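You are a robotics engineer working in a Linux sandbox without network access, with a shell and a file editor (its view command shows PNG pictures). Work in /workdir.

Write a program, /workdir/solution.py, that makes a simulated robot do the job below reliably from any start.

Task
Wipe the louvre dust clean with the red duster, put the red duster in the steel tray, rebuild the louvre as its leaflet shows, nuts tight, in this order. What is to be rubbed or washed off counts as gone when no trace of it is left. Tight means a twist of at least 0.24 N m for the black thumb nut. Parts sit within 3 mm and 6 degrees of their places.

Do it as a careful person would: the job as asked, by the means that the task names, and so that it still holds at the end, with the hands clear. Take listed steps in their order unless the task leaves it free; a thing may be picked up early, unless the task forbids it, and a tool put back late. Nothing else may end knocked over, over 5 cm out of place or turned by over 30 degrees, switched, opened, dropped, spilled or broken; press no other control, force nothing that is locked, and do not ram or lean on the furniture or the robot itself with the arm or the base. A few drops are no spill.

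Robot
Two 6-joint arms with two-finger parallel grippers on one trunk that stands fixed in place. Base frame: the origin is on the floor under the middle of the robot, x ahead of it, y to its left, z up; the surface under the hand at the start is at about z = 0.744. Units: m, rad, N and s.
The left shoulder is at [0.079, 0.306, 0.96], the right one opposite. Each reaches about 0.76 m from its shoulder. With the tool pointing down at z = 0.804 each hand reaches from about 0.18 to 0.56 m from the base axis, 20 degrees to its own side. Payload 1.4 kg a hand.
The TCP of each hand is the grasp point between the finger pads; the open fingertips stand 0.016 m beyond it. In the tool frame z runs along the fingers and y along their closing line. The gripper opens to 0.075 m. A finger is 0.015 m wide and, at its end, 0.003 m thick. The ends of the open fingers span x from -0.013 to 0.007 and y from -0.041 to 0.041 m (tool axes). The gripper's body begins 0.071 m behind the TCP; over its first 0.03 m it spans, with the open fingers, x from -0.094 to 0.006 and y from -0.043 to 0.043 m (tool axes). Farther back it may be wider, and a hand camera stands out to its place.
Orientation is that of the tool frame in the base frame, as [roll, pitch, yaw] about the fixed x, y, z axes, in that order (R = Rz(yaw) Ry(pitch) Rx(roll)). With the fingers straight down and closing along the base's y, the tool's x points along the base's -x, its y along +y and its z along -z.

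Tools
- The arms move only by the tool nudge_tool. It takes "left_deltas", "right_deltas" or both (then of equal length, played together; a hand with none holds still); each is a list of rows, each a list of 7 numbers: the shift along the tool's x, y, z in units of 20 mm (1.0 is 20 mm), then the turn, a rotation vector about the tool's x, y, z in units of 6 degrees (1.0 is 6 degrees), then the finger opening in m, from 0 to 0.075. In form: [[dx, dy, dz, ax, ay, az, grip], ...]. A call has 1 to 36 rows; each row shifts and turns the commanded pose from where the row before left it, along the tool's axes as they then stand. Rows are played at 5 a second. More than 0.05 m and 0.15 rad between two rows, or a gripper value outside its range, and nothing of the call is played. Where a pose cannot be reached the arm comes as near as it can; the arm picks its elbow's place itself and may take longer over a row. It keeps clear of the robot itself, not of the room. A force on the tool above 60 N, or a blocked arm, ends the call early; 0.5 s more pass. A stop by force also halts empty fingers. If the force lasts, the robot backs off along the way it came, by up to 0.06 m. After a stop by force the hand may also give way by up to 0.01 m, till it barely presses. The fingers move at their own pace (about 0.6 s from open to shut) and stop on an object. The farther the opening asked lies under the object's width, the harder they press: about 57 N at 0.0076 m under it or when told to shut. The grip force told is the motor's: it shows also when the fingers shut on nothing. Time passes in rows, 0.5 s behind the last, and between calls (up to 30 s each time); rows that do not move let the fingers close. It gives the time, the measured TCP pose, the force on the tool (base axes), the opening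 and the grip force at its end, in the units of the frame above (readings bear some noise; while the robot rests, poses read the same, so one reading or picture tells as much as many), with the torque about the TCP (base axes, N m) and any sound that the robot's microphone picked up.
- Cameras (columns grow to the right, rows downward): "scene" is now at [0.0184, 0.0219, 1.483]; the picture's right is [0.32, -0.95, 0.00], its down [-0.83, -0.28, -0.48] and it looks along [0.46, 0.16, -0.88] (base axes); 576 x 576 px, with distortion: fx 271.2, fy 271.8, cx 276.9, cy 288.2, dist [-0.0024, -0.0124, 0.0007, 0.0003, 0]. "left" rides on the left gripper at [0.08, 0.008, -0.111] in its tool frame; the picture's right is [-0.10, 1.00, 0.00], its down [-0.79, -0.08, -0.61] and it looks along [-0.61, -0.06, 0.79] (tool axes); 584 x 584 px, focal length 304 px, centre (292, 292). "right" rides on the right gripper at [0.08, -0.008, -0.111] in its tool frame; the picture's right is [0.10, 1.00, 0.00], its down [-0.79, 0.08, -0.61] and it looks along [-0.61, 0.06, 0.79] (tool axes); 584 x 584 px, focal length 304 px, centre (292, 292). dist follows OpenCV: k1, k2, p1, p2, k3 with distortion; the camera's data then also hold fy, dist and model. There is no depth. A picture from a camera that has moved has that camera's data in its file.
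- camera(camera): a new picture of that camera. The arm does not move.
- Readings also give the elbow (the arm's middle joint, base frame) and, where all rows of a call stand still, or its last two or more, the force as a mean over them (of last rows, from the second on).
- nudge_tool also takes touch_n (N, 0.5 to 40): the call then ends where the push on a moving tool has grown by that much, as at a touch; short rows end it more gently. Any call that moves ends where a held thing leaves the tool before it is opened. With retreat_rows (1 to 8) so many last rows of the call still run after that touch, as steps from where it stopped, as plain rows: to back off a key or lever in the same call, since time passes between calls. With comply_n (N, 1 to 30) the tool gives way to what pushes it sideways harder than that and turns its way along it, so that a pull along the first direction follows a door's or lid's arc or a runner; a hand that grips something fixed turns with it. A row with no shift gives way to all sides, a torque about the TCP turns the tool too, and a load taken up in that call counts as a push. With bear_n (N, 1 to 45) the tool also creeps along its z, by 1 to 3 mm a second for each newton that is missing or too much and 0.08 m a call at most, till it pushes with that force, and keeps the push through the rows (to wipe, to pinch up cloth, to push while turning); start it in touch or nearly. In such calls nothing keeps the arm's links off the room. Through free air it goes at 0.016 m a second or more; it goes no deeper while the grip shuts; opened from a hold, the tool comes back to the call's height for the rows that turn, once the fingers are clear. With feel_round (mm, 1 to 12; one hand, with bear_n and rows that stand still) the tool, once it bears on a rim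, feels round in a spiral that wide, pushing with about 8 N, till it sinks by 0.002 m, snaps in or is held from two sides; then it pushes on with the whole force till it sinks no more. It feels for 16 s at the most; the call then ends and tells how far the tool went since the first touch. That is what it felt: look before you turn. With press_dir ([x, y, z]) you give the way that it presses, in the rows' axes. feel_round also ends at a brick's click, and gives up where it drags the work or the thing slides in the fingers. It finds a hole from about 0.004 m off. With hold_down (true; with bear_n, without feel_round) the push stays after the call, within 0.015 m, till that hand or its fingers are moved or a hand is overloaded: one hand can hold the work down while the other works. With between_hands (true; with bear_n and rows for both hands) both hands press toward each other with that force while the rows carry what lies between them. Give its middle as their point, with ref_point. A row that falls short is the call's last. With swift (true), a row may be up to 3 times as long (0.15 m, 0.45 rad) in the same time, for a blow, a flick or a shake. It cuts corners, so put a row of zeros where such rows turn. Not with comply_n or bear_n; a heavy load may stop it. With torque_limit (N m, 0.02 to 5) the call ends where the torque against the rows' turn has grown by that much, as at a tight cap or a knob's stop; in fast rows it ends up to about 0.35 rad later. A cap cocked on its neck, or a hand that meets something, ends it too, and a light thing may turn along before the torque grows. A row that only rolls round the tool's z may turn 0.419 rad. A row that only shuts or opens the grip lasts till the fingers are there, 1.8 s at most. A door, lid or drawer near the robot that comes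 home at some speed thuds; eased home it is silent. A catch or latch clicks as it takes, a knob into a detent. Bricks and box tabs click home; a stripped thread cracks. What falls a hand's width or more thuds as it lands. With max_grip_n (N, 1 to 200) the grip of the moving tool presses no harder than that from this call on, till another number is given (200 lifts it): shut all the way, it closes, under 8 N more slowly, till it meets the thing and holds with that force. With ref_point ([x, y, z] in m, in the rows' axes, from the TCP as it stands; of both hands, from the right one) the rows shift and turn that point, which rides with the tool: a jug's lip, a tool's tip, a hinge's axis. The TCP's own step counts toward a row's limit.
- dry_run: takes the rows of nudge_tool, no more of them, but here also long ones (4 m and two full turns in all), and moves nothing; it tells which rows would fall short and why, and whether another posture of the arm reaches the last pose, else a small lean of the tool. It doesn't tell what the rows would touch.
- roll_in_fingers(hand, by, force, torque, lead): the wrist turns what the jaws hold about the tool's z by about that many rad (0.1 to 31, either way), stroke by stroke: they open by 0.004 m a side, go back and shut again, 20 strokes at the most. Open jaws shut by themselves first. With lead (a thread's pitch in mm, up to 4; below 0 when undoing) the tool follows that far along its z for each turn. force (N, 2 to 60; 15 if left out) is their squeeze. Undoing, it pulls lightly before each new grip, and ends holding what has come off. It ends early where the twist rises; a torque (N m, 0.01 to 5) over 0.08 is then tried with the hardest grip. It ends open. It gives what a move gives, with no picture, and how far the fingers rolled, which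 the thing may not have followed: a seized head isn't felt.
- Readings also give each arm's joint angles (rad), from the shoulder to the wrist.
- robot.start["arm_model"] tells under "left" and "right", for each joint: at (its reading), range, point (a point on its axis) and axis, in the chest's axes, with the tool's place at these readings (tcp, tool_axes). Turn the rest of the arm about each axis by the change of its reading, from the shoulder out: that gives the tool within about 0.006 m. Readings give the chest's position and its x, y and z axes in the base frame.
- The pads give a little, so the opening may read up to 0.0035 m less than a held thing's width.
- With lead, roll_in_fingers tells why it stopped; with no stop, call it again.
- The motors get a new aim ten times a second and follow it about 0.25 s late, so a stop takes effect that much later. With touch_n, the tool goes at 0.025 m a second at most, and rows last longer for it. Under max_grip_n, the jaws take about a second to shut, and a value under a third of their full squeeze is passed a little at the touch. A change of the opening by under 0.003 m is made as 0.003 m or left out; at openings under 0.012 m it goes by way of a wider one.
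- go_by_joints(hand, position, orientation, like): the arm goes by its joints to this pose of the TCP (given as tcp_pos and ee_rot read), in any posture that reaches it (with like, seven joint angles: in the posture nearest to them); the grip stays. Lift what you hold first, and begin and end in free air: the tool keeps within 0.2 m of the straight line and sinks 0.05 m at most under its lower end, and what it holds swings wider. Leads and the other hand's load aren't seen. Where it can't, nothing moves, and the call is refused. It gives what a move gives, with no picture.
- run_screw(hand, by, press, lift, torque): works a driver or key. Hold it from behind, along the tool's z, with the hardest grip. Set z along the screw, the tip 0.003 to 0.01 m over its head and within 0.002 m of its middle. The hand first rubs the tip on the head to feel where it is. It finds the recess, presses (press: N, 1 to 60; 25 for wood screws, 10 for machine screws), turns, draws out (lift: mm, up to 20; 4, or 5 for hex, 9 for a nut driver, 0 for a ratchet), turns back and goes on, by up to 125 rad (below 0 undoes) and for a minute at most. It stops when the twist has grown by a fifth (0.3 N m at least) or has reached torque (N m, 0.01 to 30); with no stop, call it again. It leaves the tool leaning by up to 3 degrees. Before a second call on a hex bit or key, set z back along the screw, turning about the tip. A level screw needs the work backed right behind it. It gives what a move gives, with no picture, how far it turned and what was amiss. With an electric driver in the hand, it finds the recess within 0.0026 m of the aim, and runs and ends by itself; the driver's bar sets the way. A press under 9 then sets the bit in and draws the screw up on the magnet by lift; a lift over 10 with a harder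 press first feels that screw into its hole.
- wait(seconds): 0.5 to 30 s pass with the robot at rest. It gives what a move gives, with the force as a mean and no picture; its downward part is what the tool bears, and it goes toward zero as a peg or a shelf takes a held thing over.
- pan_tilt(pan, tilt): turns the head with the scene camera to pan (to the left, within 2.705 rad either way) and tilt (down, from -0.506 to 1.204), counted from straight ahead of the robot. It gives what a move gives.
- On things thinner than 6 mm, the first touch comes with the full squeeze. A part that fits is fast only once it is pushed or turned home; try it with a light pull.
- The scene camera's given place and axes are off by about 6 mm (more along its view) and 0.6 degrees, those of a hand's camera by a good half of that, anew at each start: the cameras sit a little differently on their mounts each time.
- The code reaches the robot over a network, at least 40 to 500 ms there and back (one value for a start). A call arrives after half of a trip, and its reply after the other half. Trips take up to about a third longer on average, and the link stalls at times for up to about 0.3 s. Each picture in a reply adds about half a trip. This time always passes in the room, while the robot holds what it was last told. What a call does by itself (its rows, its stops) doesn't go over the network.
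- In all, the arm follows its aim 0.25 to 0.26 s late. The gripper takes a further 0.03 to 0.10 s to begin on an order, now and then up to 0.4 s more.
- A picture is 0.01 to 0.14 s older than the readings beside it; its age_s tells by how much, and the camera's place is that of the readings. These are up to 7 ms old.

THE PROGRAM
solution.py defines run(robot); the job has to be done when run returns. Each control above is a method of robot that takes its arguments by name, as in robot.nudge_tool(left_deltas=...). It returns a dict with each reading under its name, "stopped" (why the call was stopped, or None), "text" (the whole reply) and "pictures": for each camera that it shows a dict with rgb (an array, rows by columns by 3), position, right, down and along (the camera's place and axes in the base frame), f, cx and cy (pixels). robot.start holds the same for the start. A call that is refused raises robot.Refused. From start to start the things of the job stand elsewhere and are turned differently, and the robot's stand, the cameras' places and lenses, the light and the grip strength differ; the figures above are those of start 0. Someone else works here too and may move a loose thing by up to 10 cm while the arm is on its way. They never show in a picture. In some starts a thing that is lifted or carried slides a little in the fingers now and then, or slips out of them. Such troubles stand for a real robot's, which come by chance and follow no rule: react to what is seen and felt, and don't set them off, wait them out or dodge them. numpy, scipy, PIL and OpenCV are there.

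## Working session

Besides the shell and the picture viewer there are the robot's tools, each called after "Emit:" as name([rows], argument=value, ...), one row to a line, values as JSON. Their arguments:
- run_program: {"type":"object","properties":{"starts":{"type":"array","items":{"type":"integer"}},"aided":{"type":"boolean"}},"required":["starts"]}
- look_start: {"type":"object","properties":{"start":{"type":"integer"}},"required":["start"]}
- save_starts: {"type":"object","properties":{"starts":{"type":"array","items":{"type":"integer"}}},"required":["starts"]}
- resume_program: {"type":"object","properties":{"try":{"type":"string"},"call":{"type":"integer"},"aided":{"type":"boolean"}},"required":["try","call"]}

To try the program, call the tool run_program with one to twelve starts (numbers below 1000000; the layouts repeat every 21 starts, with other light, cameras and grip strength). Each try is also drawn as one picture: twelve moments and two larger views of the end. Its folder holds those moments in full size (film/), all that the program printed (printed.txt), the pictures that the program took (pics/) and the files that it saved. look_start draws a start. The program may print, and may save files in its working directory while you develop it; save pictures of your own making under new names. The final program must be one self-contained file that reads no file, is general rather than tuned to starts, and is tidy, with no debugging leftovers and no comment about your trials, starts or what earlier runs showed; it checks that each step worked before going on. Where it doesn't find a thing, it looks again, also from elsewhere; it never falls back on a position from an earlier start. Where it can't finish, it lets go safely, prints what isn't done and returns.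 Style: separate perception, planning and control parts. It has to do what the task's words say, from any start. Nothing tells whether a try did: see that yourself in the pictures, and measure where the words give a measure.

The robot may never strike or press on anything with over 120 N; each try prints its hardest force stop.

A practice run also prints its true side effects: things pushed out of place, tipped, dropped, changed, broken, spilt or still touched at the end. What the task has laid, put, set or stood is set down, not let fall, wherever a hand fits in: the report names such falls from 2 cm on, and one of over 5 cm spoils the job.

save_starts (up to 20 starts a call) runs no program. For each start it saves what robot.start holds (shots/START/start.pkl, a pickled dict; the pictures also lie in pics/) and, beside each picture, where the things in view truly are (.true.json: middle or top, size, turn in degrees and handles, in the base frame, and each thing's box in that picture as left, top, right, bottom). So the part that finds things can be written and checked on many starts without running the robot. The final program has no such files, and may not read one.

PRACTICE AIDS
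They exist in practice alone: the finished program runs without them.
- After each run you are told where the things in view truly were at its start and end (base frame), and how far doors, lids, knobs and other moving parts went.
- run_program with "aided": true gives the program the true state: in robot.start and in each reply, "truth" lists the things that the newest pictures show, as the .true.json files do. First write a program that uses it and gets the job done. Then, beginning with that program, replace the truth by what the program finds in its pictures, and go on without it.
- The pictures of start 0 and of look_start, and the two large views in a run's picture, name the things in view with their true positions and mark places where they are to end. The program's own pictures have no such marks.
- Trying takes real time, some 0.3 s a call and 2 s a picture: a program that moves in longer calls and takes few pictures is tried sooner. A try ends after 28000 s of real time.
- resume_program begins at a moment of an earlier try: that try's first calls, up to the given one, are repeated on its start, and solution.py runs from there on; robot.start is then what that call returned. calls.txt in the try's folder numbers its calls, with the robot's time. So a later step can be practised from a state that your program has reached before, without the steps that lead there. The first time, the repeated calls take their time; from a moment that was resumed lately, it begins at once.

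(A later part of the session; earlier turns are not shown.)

View /workdir/v/a.png

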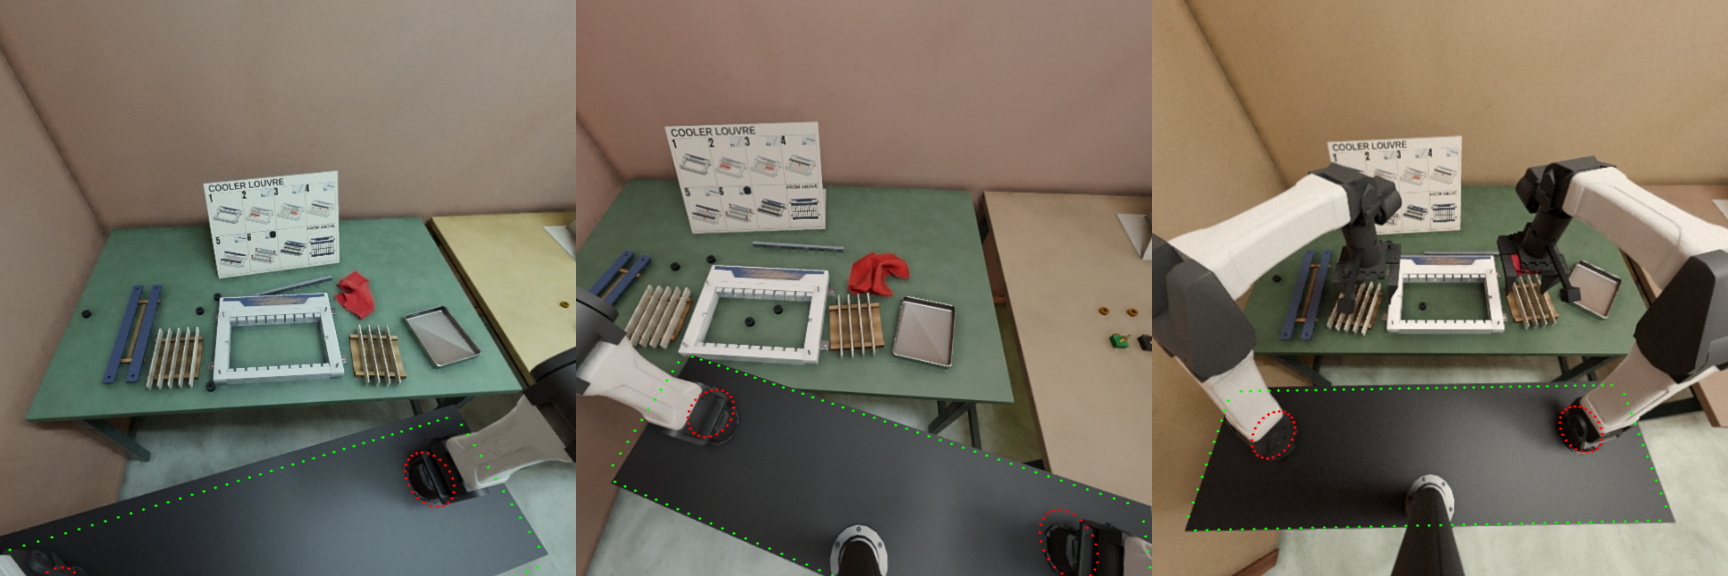

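```bash
cd /workdir/dev; cat > t4.py <<'E'
from dv import *
ims=[];st={}
WH=np.array([(u,v,0) for u in range(-70,111,10) for v in(-158,-140,140,158)]+[(u,v,0) for u in(-94,95,110) for v in range(-120,121,10)])*MM
for i in range(20):
    s=shot(i);p=Picture(s['pictures']['scene']);F0=true_frame(s['truth']);F=Fit(p,FRAME,F0,spread((0.6,0.6,2),(6,6,10))).place
    p.camera=inv(F)@p.camera
    c=p.read(p.rgb,p.project(WH));c=c[c.sum(1)>=np.median(c.sum(1))];w=np.median(c,0);p.balance(w)
    def add(n,P):
        c=p.read(p.rgb,p.project(P))+6;c=np.median(c,0);st.setdefault(n,[]).append([np.log(c[1]/c[0]),np.log(c[2]/c[1]),c.mean()/w.mean()])
    for t in s['truth']:
        if 'foot_top_z' in t and t['name']!='louvre dust':
            T=inv(F0)@flat_pose(*t['centre'][:2],t['foot_top_z'][1],t['yaw']*DEG);L=t['size'];k=np.linspace(-.4,.4,9)[:,None]*np.array(L)*(np.arange(3)==np.argmax(L));add(t['name'],apply(T,k))
        if t['name']=='red duster': add('duster',apply(inv(F0),[t['centre']]))
    add('table',np.c_[np.full(20,-0.125),np.linspace(-.1,.5,20),np.full(20,TABLE)]);st.setdefault('white',[]).append(w/100)
    top=TopView(p,TABLE,(-0.25,0.7,-0.85,0.85),0.004);o=top.read(p.rgb)[::-1,::-1].clip(0,255).astype(np.uint8).copy()
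    for u in(0,.2,.3,.4): cv2.line(o,(0,int((0.7-u)/.004)),(8,int((0.7-u)/.004)),(255,0,0))
    ims.append(o)
for k,v in st.items(): print(k,np.percentile(v,[10,25,50,75,90],axis=0).T.ravel())
sheet(ims,'a',4)
E
python3 t4.py
```

```text
duster [-1.22 -0.94 -0.13 -0.07 -0.04 -0.09 -0.08 -0.04  0.01  0.05  0.12  0.16  0.3   0.38  0.49]
washed vane [-0.11 -0.09 -0.07 -0.05 -0.02 -0.17 -0.15 -0.11 -0.09 -0.05  0.37  0.49  0.61  0.71  0.8 ]
tie bar [ 0.04  0.05  0.05  0.06  0.07 -0.05 -0.03 -0.01  0.    0.02  0.59  0.63  0.66  0.73  0.76]
trim strip [-0.02  0.03  0.07  0.12  0.15 -0.03  0.09  0.24  0.3   0.32  0.23  0.3   0.38  0.42  0.47]
black thumb nut [-0.03 -0.01  0.01  0.03  0.06 -0.13 -0.09 -0.06 -0.03 -0.02  0.15  0.16  0.2   0.21  0.24]
table [ 0.14  0.16  0.18  0.23  0.25 -0.25 -0.22 -0.2  -0.13 -0.12  0.38  0.44  0.46  0.5   0.55]
white [1.76 1.83 2.   2.16 2.3  1.75 1.93 2.01 2.13 2.26 1.84 1.91 2.03 2.15 2.22]
```

View /workdir/v/a.png

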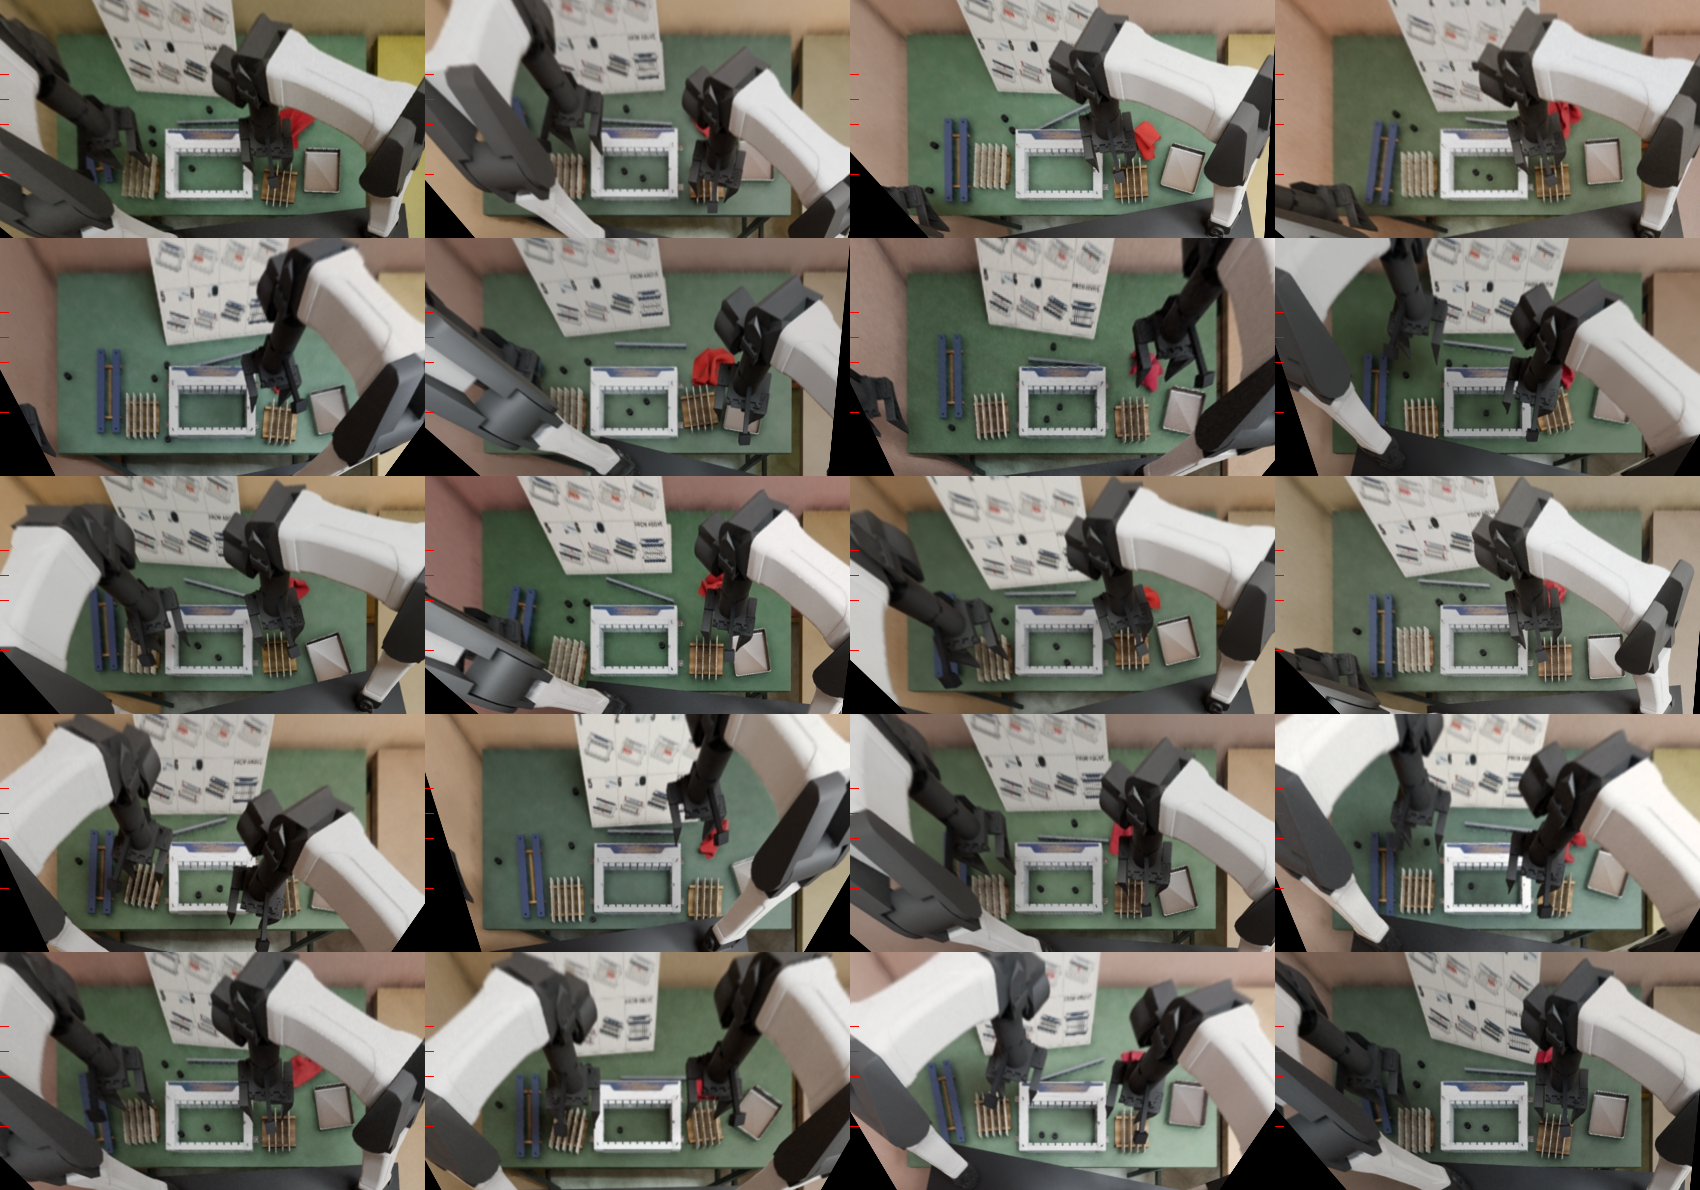

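```bash
cd /workdir/dev; cat >> dv.py <<'E'
from PIL import Image
def rawpic(run,n):
    d=json.load(open(f'/workdir/runs/{run}/pics/{n}.json'));d['rgb']=np.array(Image.open(f'/workdir/runs/{run}/pics/{n}.png').convert('RGB'));return d
rd=lambda r,h:pose(r[h+'_tcp_pos'],Rotation.from_euler('xyz',r[h+'_ee_rot']).as_matrix())
def wires(img,pic,lines,col=(255,0,0),sc=1):
    for L in lines: cv2.polylines(img,[(((pic.project(np.array(L))+.5)*sc-.5)*16).astype(np.int32)],False,col,1,cv2.LINE_AA,4)
    return img
def boxlines(b):
    c=b.corners();return [c[[i,j]] for i in range(8) for j in range(i+1,8) if bin(i^j).count('1')==1]
E
cat > t5.py <<'E'
from dv import *
p=Picture(rawpic('007_start4','003_scene'));F=Fit(p,FRAME,true_frame(shot(4)['truth']),spread((0.6,0.6,2),(6,6,10))).place;p.camera=inv(F)@p.camera
b=p.on_level(np.array([[219,279.],[339,262]]),TABLE);print(b*1000,norm(b[0]-b[1]))
for h in(0.2,0.22,0.24,0.26,0.28):
    t=p.on_level(np.array([[204,184.],[337,171]]),TABLE+h);print(h,norm(t[0]-t[1]).round(3),(t-b)[:,:2].ravel()*1000)
d=pickle.load(open('../runs/007_start5/data.pkl','rb'));s=shot(5);p=Picture(s['pictures']['scene']);F0=true_frame(s['truth']);F=Fit(p,FRAME,F0,spread((0.6,0.6,2),(6,6,10))).place
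files=sorted(glob.glob('../runs/007_start5/pics/*left.png'))[1:];sn=[x for x in d['snaps'] if x['cam']=='left'][1:]
K=Kinematics(1);C=Calibration(K,inv(F),camera_mount(Picture(s['pictures']['left']),rd(s,'left'),0.075));ims=[]
for fn,x in zip(files,sn):
    p=Picture(rawpic('007_start5',fn.split('/')[-1][:-4]));q=K.inverse(rd(x['read'],'left'));p.camera=C.camera(q);p.cover([apply(C.tool(q),b) for b in Hand.blocks_in_view(0.075)],4)
    f=Fit(p,FRAME,pose(),C.doubt(q)*2.25,p.camera)
    if f.share>0.5 and f.matched>30: p.camera=inv(f.place)@p.camera;C.learn(q,p.camera,f.information)
    if x['name'] in('rackL','rackR','strips','bar','duster'):
        o=canvas(p,1.5)
        for t in d['truth']:
            if t['name'] in('washed vane','trim strip'):
                P=VANE if 'vane' in t['name'] else STRIP
                T=inv(F0)@flat_pose(*t['centre'][:2],t['foot_top_z'][1],(t['yaw']+(90 if P is VANE else 0))*DEG);g=Fit(p,P,T,spread((.1,.1,1),(2,2,1)))
                if g.seen>40: print(x['name'],P.name,g.matched,g.seen,place_of(g.place)*1000,g.motion*([57.3]*3+[1000]*3))
                if g.seen>40:
                    show_fit(o,g,sc=1.5)
                    if P is VANE: bs=[Box(g.place@pose([k*0.056,0,-0.016]),(0.012,0.04,0.017)) for k in(-1,1)]
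                    else: bs=[Box(g.place@pose([k*0.1,0,-0.006]),(0.012,0.06,0.012)) for k in(-1,1)]
                    for b in bs: wires(o,p,boxlines(b),(0,255,255),1.5)
        if x['name']!='bar' and x['name']!='duster': ims.append(o[:450])
sheet([ims[i] for i in(1,2,3,4)],'a',2)
E
python3 t5.py
```

```text
[[ 265.62  178.15  -36.  ]
 [ 320.81 -240.37  -36.  ]] 0.42214269067740534
0.2 0.472 [257.38  37.93 258.93 -11.78]
0.22 0.455 [223.18  30.96 222.68  -1.83]
0.24 0.438 [188.97  23.99 186.42   8.12]
0.26 0.421 [154.77  17.02 150.17  18.07]
0.28 0.403 [120.57  10.05 113.92  28.02]
rackL vane 71 71 [  1.14 317.91  -2.47] [ 0.   -0.   -0.07  0.   -0.94  0.03]
rackL vane 64 77 [  0.32 292.2   -2.47] [ 0.    0.   -0.13 -0.37  0.02  0.03]
rackL vane 78 79 [  0.12 266.41  -2.32] [-0.    0.   -0.34 -0.35 -0.05  0.18]
rackL vane 56 81 [ -1.25 239.49  -2.75] [ 0.    0.    0.06 -0.49 -1.51 -0.25]
rackL vane 50 83 [ -1.66 213.44  -2.7 ] [ 0.    0.    0.11 -0.45 -0.89 -0.2 ]
rackL trim strip 40 77 [ 49.61 474.77 -19.84] [ 0.    0.    0.39 -0.71 -4.99 -1.34]
rackL trim strip 46 87 [ 35.99 417.2  -18.78] [ 0.01 -0.01  0.3  -0.   -4.15 -0.28]
rackL vane 63 64 [  1.14 317.87  -2.44] [ 0.    0.   -0.11  0.   -0.98  0.06]
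rackL vane 73 78 [ -1.85 292.22  -2.61] [ 0.    0.   -0.15 -2.55  0.   -0.11]
rackL vane 85 86 [ -1.2  266.38  -2.3 ] [ 0.    0.   -0.16 -1.67 -0.11  0.2 ]
rackL vane 64 86 [ -2.91 239.72  -2.71] [ 0.    0.    0.2  -2.16 -1.31 -0.21]
rackL vane 44 86 [ -2.37 214.49  -2.88] [ 0.    0.   -0.23 -1.18  0.16 -0.38]
rackL trim strip 34 62 [ 35.9  416.86 -19.39] [ 0.   -0.    0.16  0.   -4.5  -0.89]
rackR vane 64 79 [  -1.06 -211.98   -2.53] [ 0.    0.   -0.3  -0.9  -0.28 -0.03]
rackR vane 83 83 [   1.91 -237.5    -2.33] [-0.    0.   -0.32 -0.87 -0.34  0.17]
rackR vane 49 86 [   5.23 -263.46   -2.45] [ 0.    0.   -0.43 -1.48 -0.51  0.05]
rackR vane 57 86 [   9.09 -289.02   -2.42] [ 0.    0.   -0.5  -1.49 -0.36  0.08]
rackR vane 49 85 [  -1.8  -212.63   -2.42] [ 0.    0.   -0.1  -1.73 -0.82  0.08]
rackR vane 45 86 [   1.54 -237.44   -2.41] [-0.    0.   -0.42 -1.23 -0.23  0.09]
rackR vane 53 86 [   4.98 -263.1    -2.43] [ 0.   -0.   -0.6  -1.68 -0.12  0.07]
rackR vane 60 86 [   8.83 -288.67   -2.59] [-0.    0.   -0.66 -1.7   0.02 -0.09]
strips trim strip 90 199 [ 51.68 476.68 -17.88] [ 0.02 -0.01  0.15  0.83 -2.63  0.62]
strips trim strip 91 200 [ 37.52 418.97 -16.95] [ 0.02 -0.02  0.04  1.05 -2.06  1.55]
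bar vane 33 50 [   3.01 -237.33   -2.3 ] [-0.   -0.   -0.08  0.24 -0.33  0.2 ]
bar vane 36 62 [   7.14 -263.08   -2.33] [-0.   -0.   -0.2   0.46 -0.4   0.17]
bar vane 34 72 [  10.87 -288.61   -2.42] [-0.   -0.01 -0.24  0.33 -0.2   0.08]
```

View /workdir/v/a.png

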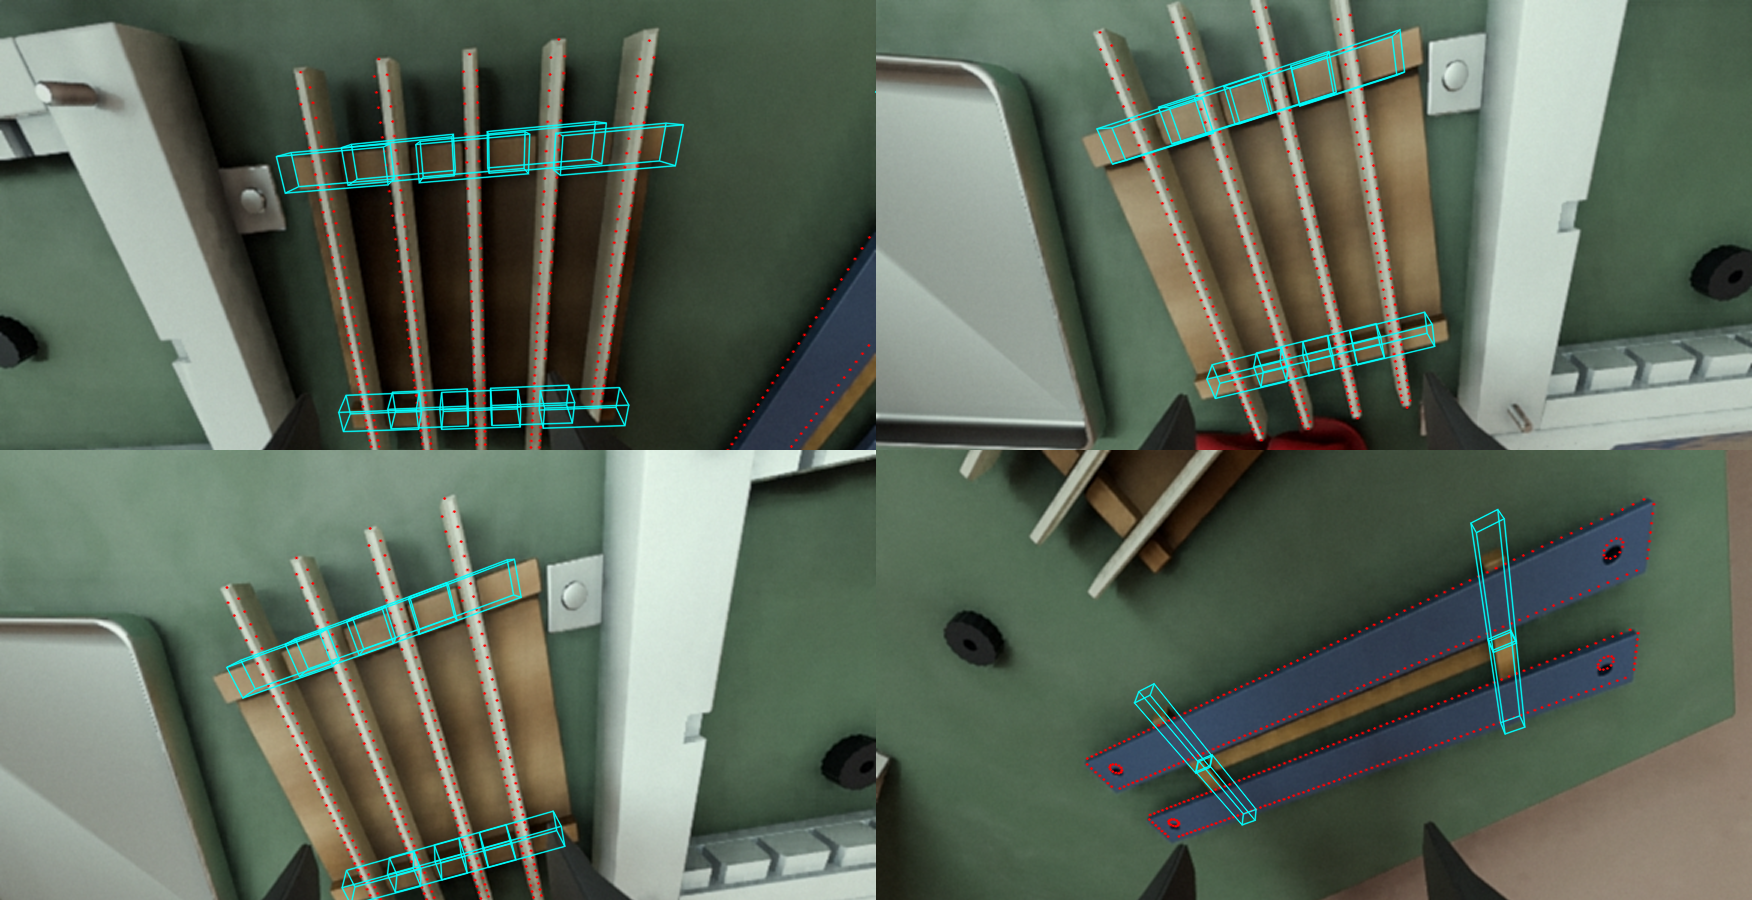

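```bash
cd /workdir; python3 - <<'E'
f='src/20_shapes.py';s=open(f).read()
a=s.index('class Part(Shape):');b=s.index('class Nut(Part):')
s=s[:a]+'''class Part:
    """A loose part. Its origin is the middle of its top face and its x runs along it."""

    def __init__(self, name, tone, size, holes=(), creases=False):
        self.name, self.tone, self.size, self.creases = name, tone, np.array(size) * MM, creases
        self.rim = ring_of(rectangle(-size[0] / 2, size[0] / 2, -size[1] / 2, size[1] / 2))
        self.holes = [np.c_[circle(radius, (middle, 0), 16), np.zeros(16)] * MM for middle, radius in holes]

    def outline(self, eye):
        """The block's silhouette, its holes, and if they show, the creases between its top and its sides."""
        down = -self.size[2] * UP
        shown = [np.cross(b - a, UP) @ (eye - a) > 0 for a, b in self.rim]
        edges = []
        for i, (a, b) in enumerate(self.rim):
            if self.creases or not shown[i]:
                edges.append((a, b))
            if shown[i]:
                edges.append((a + down, b + down))
            if shown[i] != shown[i - 1]:
                edges.append((a, a + down) if shown[i] else (a + down, a))
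        outlines = [along_edges(edges, 4 * MM, 4)]
        for hole in self.holes:
            outlines.append((hole, np.cross(hole - hole.mean(0), UP) / norm(hole[0] - hole.mean(0))))
        return tuple(np.vstack(column) for column in zip(*outlines))

    def box(self, place, margin=0.0):
        return Box(raised(place, margin), self.size + 2 * margin)

    def skin(self):
        shares = grid(np.linspace(-0.5, 0.5, int(self.size[0] / 0.015) + 2), (-0.5, 0.5), (0, -1))
        return np.stack(shares, -1) * self.size


'''+s[b:]
s=s.replace('Part("vane", "light", (168, 4, 26))','Part("vane", "light", (168, 4, 26), creases=True)')
s=s.replace('''    def __init__(self, name, tone, edges, step, least=1):
        self.name, self.tone, self.edges = name, tone, along_edges(edges, step, least)''','''    def __init__(self, tone, edges, step, least=1):
        self.tone, self.edges = tone, along_edges(edges, step, least)''').replace('Shape("frame", "light"','Shape("light"').replace('Shape("fingers", "dark"','Shape("dark"')
s=s.replace('''    def local(self, points):''','''    @classmethod
    def round_line(cls, a, b, radius):
        along = (a - b) / norm(a - b)
        axes = rot_about(2, np.arctan2(along[1], along[0])) @ rot_about(1, np.arccos(np.clip(along[2], -1, 1)))
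        return cls(pose(a + radius * along, axes), (2 * radius, 2 * radius, norm(a - b) + 2 * radius))

    def local(self, points):''')
s=s.replace('''VANE = Part(''','''FRAME_BLOCKS = [Box.between(*np.array(limits) * MM) for limits in (
    (-103, -73.7, -165, 165, -36, 0), (73.7, 158, -165, 165, -36, 0),
    (-103, 158, 132, 165, -36, 0), (-103, 158, -165, -132, -36, 0))]
STUD_BLOCKS = [Box(pose([u, v, STUD_TOP]), (0.006, 0.006, STUD_TOP)) for u, v in STUDS]
FRAME_FEET = [Box(pose([u, v, TABLE + 0.006]), (0.026, 0.018, 0.006)) for u in (-0.057, 0.112) for v in (-0.173, 0.173)]
VANE = Part(''')
open(f,'w').write(s)
E
cat > src/60_room.py <<'E'


# ======================================================================================================
# Planning: what stands in the room, and how to keep clear of it
# ======================================================================================================


class Thing:
    """A part and where it was last seen."""

    def __init__(self, part, place):
        self.part, self.place, self.fitted = part, place, False

    def box(self, margin=0.0):
        return self.part.box(self.place, margin)


class Room:
    """All that a hand must not run into, as blocks."""

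    BODY_MARGIN = 0.006
    WRIST_RADIUS = 0.045

    def __init__(self, base):
        self.platform = Box(base @ pose([0.03, 0, 0.90]), (0.24, 0.84, 0.05))
        self.table = np.array([-0.15, 0.3, -0.4, 0.4])
        self.leaflet, self.idle_arm, self.holders, self.things = [], [], [], []

    def all_of(self, part, fitted=False):
        return [thing for thing in self.things if thing.part is part and thing.fitted == fitted]

    def tall_blocks(self):
        """The leaflet, the robot itself, and the walls, which may begin right behind the table and to its left."""
        walls = [Box.between(-2, 2, self.table[3] + 0.01, 2, -1, 2), Box.between(self.table[1] + 0.01, 2, -2, 2, -1, 2)]
        return walls + self.leaflet + self.idle_arm + [self.platform]

    def blocks(self, without=()):
        loose = [thing.box() for thing in self.things if thing not in without]
        return self.tall_blocks() + FRAME_BLOCKS + STUD_BLOCKS + FRAME_FEET + self.holders + loose

    @staticmethod
    def distance(points, blocks):
        """For each row of points, how near it comes to a block; nothing counts beyond 5 cm."""
        nearest = np.full(len(points), 0.05)
        middles = points.mean(1)
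        sizes = norm(points - middles[:, None]).max(1)
        for block in blocks:
            near = block.distance(middles) < sizes + nearest
            if near.any():
                nearest[near] = np.minimum(nearest[near], block.distance(points[near]).min(1))
        return nearest

    def clearance(self, tools, opening, without=(), load=None, table=True):
        """How far the hand, and the points of a load in tool axes, stay from everything at each pose."""
        fingers, body = Hand.skin(opening)
        fingers, body = apply(tools, fingers if load is None else np.vstack([fingers, load])), apply(tools, body)
        blocks = self.blocks(without)
        gaps = [self.distance(fingers, blocks), self.distance(body, blocks) - self.BODY_MARGIN,
                self.distance(apply(tools, [Kinematics.TOOL_TO_WRIST, (-0.044, 0, -0.24)]), self.tall_blocks()) + 0.05,
                body[..., 2].min(1) - TABLE - self.BODY_MARGIN]
        return np.min(gaps + [fingers[..., 2].min(1) - TABLE] * table, 0)


def eased(count):
    return (1 - np.cos(np.pi * np.arange(1, count + 1) / count)) / 2


def route(room, calibration, start, goal, opening, load=None):
    """Joint angles from start to goal, arched as little as keeps the hand clear; and how clear it stays."""
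    shares = np.linspace(0, 1, 41)
    straight = start + np.outer(shares, goal - start)
    arch = np.sin(np.pi * shares)[:, None] ** 0.8
    best = None
    for lift, draw in ((0, 0), (0.08, 0), (0.16, 0), (0.16, 0.12), (0.3, 0.1), (0.3, 0.3), (0.45, 0.15), (0.5, 0.45), (0.7, 0.5)):
        path = straight + arch * [0, -lift, draw, lift - draw, 0, 0]
        path = np.clip(path, Kinematics.LOW + 0.02, Kinematics.HIGH - 0.02)
        tools = calibration.tool(path)
        gaps = room.clearance(tools, opening, load=load)
        travel = np.r_[0, np.cumsum(norm(np.diff(place_of(tools), axis=0)))]
        wanted = np.minimum(0.025, np.minimum(gaps[0] + 0.15 * travel, gaps[-1] + 0.15 * (travel[-1] - travel)))
        lack = (wanted - gaps).max()
        if best is None or lack < best[0] - 0.001:
            best = lack, path, gaps.min()
        if lack < 0.002:
            break
    return best[1:]


def parking_place(room, calibration):
    """The hand drawn in beside its shoulder, swung as far outward as the room allows."""
    kinematics = calibration.kinematics
    swings = kinematics.side * np.arange(90, -21, -10) * DEG
    tools = pose(kinematics.root + np.c_[0.24 * np.cos(swings), 0.24 * np.sin(swings), np.full(len(swings), 0.03)],
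                 tool_axes(swings, 5 * DEG))
    joints = kinematics.inverse(tools)
    gaps = np.minimum.accumulate(room.clearance(calibration.tool(joints), Hand.OPEN)[::-1])[::-1]
    return joints[np.argmax(gaps >= min(0.04, gaps.max()))]


def viewpoint(room, calibration, now, points, yaw=None, nearest=0.13, gap=0.03, load=None):
    """Joint angles from which the camera sees the points steeply and large; and a cost, infinite if there are none."""
    points = np.atleast_2d(points)
    middle = points.mean(0)
    outward = middle - place_of(calibration.root)
    heading = np.arctan2(outward[1], outward[0])
    yaws, tilts, distances, leads = grid(heading + span(105, 15) * DEG, np.arange(0, 46, 9) * DEG,
                                         nearest * 1.2 ** np.arange(7), np.array([8, 16, 24]) * DEG)
    axes = tool_axes(yaws, tilts)
    rays = (axes @ np.c_[-np.sin(leads), 0 * leads, np.cos(leads)][..., None])[..., 0]
    tools = pose(middle - rays * distances[:, None] - axes @ place_of(calibration.mount), axes)
    joints = calibration.rough_joints(tools)
    seen = apply(inv(tools @ calibration.mount), points)
    seen = seen[..., :2] / np.maximum(seen[..., 2:], 1e-3)
    missed = ((np.abs(seen[..., 0]) > 0.88) | (seen[..., 1] < -0.88) | (seen[..., 1] > -0.17)).mean(1)
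    costs = 1.5 * (tilts + leads) ** 2 + 1.5 * np.log(distances / nearest) + 8 * missed + 0.15 * norm(joints - now)
    costs += 0.2 * np.abs(yaws - heading) if yaw is None else np.abs(wrap(yaws - yaw))
    costs[(calibration.kinematics.slack(joints) < 0.08) | (norm(place_of(tools)[:, :2] - place_of(calibration.root)[:2]) < 0.17)] = np.inf
    for batch in np.array_split(np.argsort(costs)[:np.isfinite(costs).sum()], 12):
        clear = batch[room.clearance(tools[batch], Hand.OPEN, load=load) > gap] if len(batch) else batch
        if len(clear):
            return joints[clear[0]], costs[clear[0]]
    return None, np.inf
E
cat > src/70_arm.py <<'E'


# ======================================================================================================
# Control: moving one arm
# ======================================================================================================


class Trouble(Exception):
    """A step did not go as it should."""


class Arm:
    """Plays joint paths as rows of nudge_tool and keeps track of the commanded pose.

    The joints stick a few millimetres short of their aim. Rocking them ever less about the aim
    brings them to rest on it.
    """

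    ROW_SHIFT, ROW_TURN, ROWS = 0.045, 0.14, 36
    ROCKING = np.array([0.6, 1, 1, -1, 1, 1])
    SETTLING = np.r_[np.linspace(0.022, 0.004, 8) * (-1) ** np.arange(8), 0]

    def __init__(self, robot, name, side):
        self.robot, self.name, self.kinematics = robot, name, Kinematics(side)
        self.calibration, self.whites, self.parked = None, [], False
        self.take(robot.start)
        self.aim, self.grip = self.reading, Hand.OPEN
        self.told_mount = inv(self.reading) @ Picture(robot.start["pictures"][name]).told

    def take(self, reply):
        def value(key):
            return reply[f"{self.name}_{key}"]

        self.reading = pose(value("tcp_pos"), Rotation.from_euler("xyz", value("ee_rot")).as_matrix())
        self.q = self.kinematics.inverse(self.reading)
        self.opening, self.squeeze = value("gripper_width"), value("gripper_force")
        self.force, self.moment = np.array(value("wrist_force")), np.array(value("moment"))
        self.stopped = reply["stopped"]

    @property
    def tool(self):
        return self.calibration.tool(self.q)

    @property
    def aimed_joints(self):
        return self.kinematics.inverse(self.aim)

    def blocks(self):
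        """The links and the hand, with some room round them."""
        joints = apply(self.calibration.base(self.calibration.values), self.kinematics.chain(self.q)[0])
        links = [Box.round_line(joints[i], joints[i + 1], 0.05) for i in (1, 2, 3)]
        return links + [Box(self.tool @ pose([0.005, 0, 0.03]), (0.24, 0.15, 0.26))]

    def rows_to(self, joints, grips):
        aims, rows, last = self.kinematics.forward(joints), [], self.aim
        for aim, grip in zip(aims, grips):
            step = untwist(inv(last) @ aim)
            pieces = int(max(norm(step[3:]) / self.ROW_SHIFT, norm(step[:3]) / self.ROW_TURN)) + 1
            for piece in blend(last, aim, np.arange(1, pieces + 1) / pieces):
                step = untwist(inv(last) @ piece)
                rows.append(([*step[3:] / 0.02, *step[:3] / (6 * DEG), grip], piece))
                last = piece
        return rows

    def play(self, joints, grip=None, may_stop=False, **options):
        """Runs through joint angles, one row each. Tells whether all rows ran."""
        grips = np.broadcast_to(self.grip if grip is None else grip, len(joints)).clip(0, Hand.OPEN)
        rows = self.rows_to(np.asarray(joints), grips)
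        self.parked = False
        for first in range(0, len(rows), self.ROWS):
            deltas, aims = zip(*rows[first:first + self.ROWS])
            try:
                self.take(self.robot.nudge_tool(**{f"{self.name}_deltas": np.array(deltas).tolist()}, **options))
            except self.robot.Refused as refusal:
                raise Trouble(f"a move was refused: {refusal}") from None
            self.aim, self.grip = self.reading if self.stopped else aims[-1], deltas[-1][6]
            if self.stopped and may_stop:
                return False
            if self.stopped:
                raise Trouble(f"the {self.name} arm stopped: {self.stopped}")
        return True

    def paced(self, path, speed=1.0):
        """A dense joint path thinned out to rows that start and end gently."""
        steps = untwist(inv(self.kinematics.forward(path[:-1])) @ self.kinematics.forward(path[1:]))
        effort = np.r_[0, np.cumsum(np.maximum(norm(steps[:, 3:]) / self.ROW_SHIFT, norm(steps[:, :3]) / self.ROW_TURN) + 1e-9)]
        count = int(1.25 * effort[-1] / speed) + 2
        shares = 0.6 * np.arange(1, count + 1) / count + 0.4 * eased(count)
        return np.stack([np.interp(shares * effort[-1], effort, column) for column in path.T], 1)

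    def line(self, tool, step=0.012):
        """Rows along a straight line from the commanded pose to a true pose."""
        start = self.calibration.tool(self.aimed_joints)
        way = untwist(inv(start) @ tool)
        count = int(max(norm(way[3:]) / step, norm(way[:3]) / (6 * step))) + 1
        return self.calibration.joints(blend(start, tool, np.arange(1, count + 1) / count))

    def settling(self, joints):
        return joints + np.outer(self.SETTLING, self.ROCKING)

    def settle(self, tool, lead_in=(), tolerance=0.001, grip=None, tries=3):
        """Brings the tool to rest on a true pose in free air, after some rows that lead there."""
        joints = self.calibration.joints(tool)
        for _ in range(tries):
            self.play(np.vstack([*lead_in, self.settling(joints)]), grip)
            self.aim, lead_in = self.reading, ()
            miss = untwist(inv(tool) @ self.tool)
            if norm(miss[3:]) + 0.08 * norm(miss[:3]) < tolerance:
                break
E
```

```text
(no output)
```

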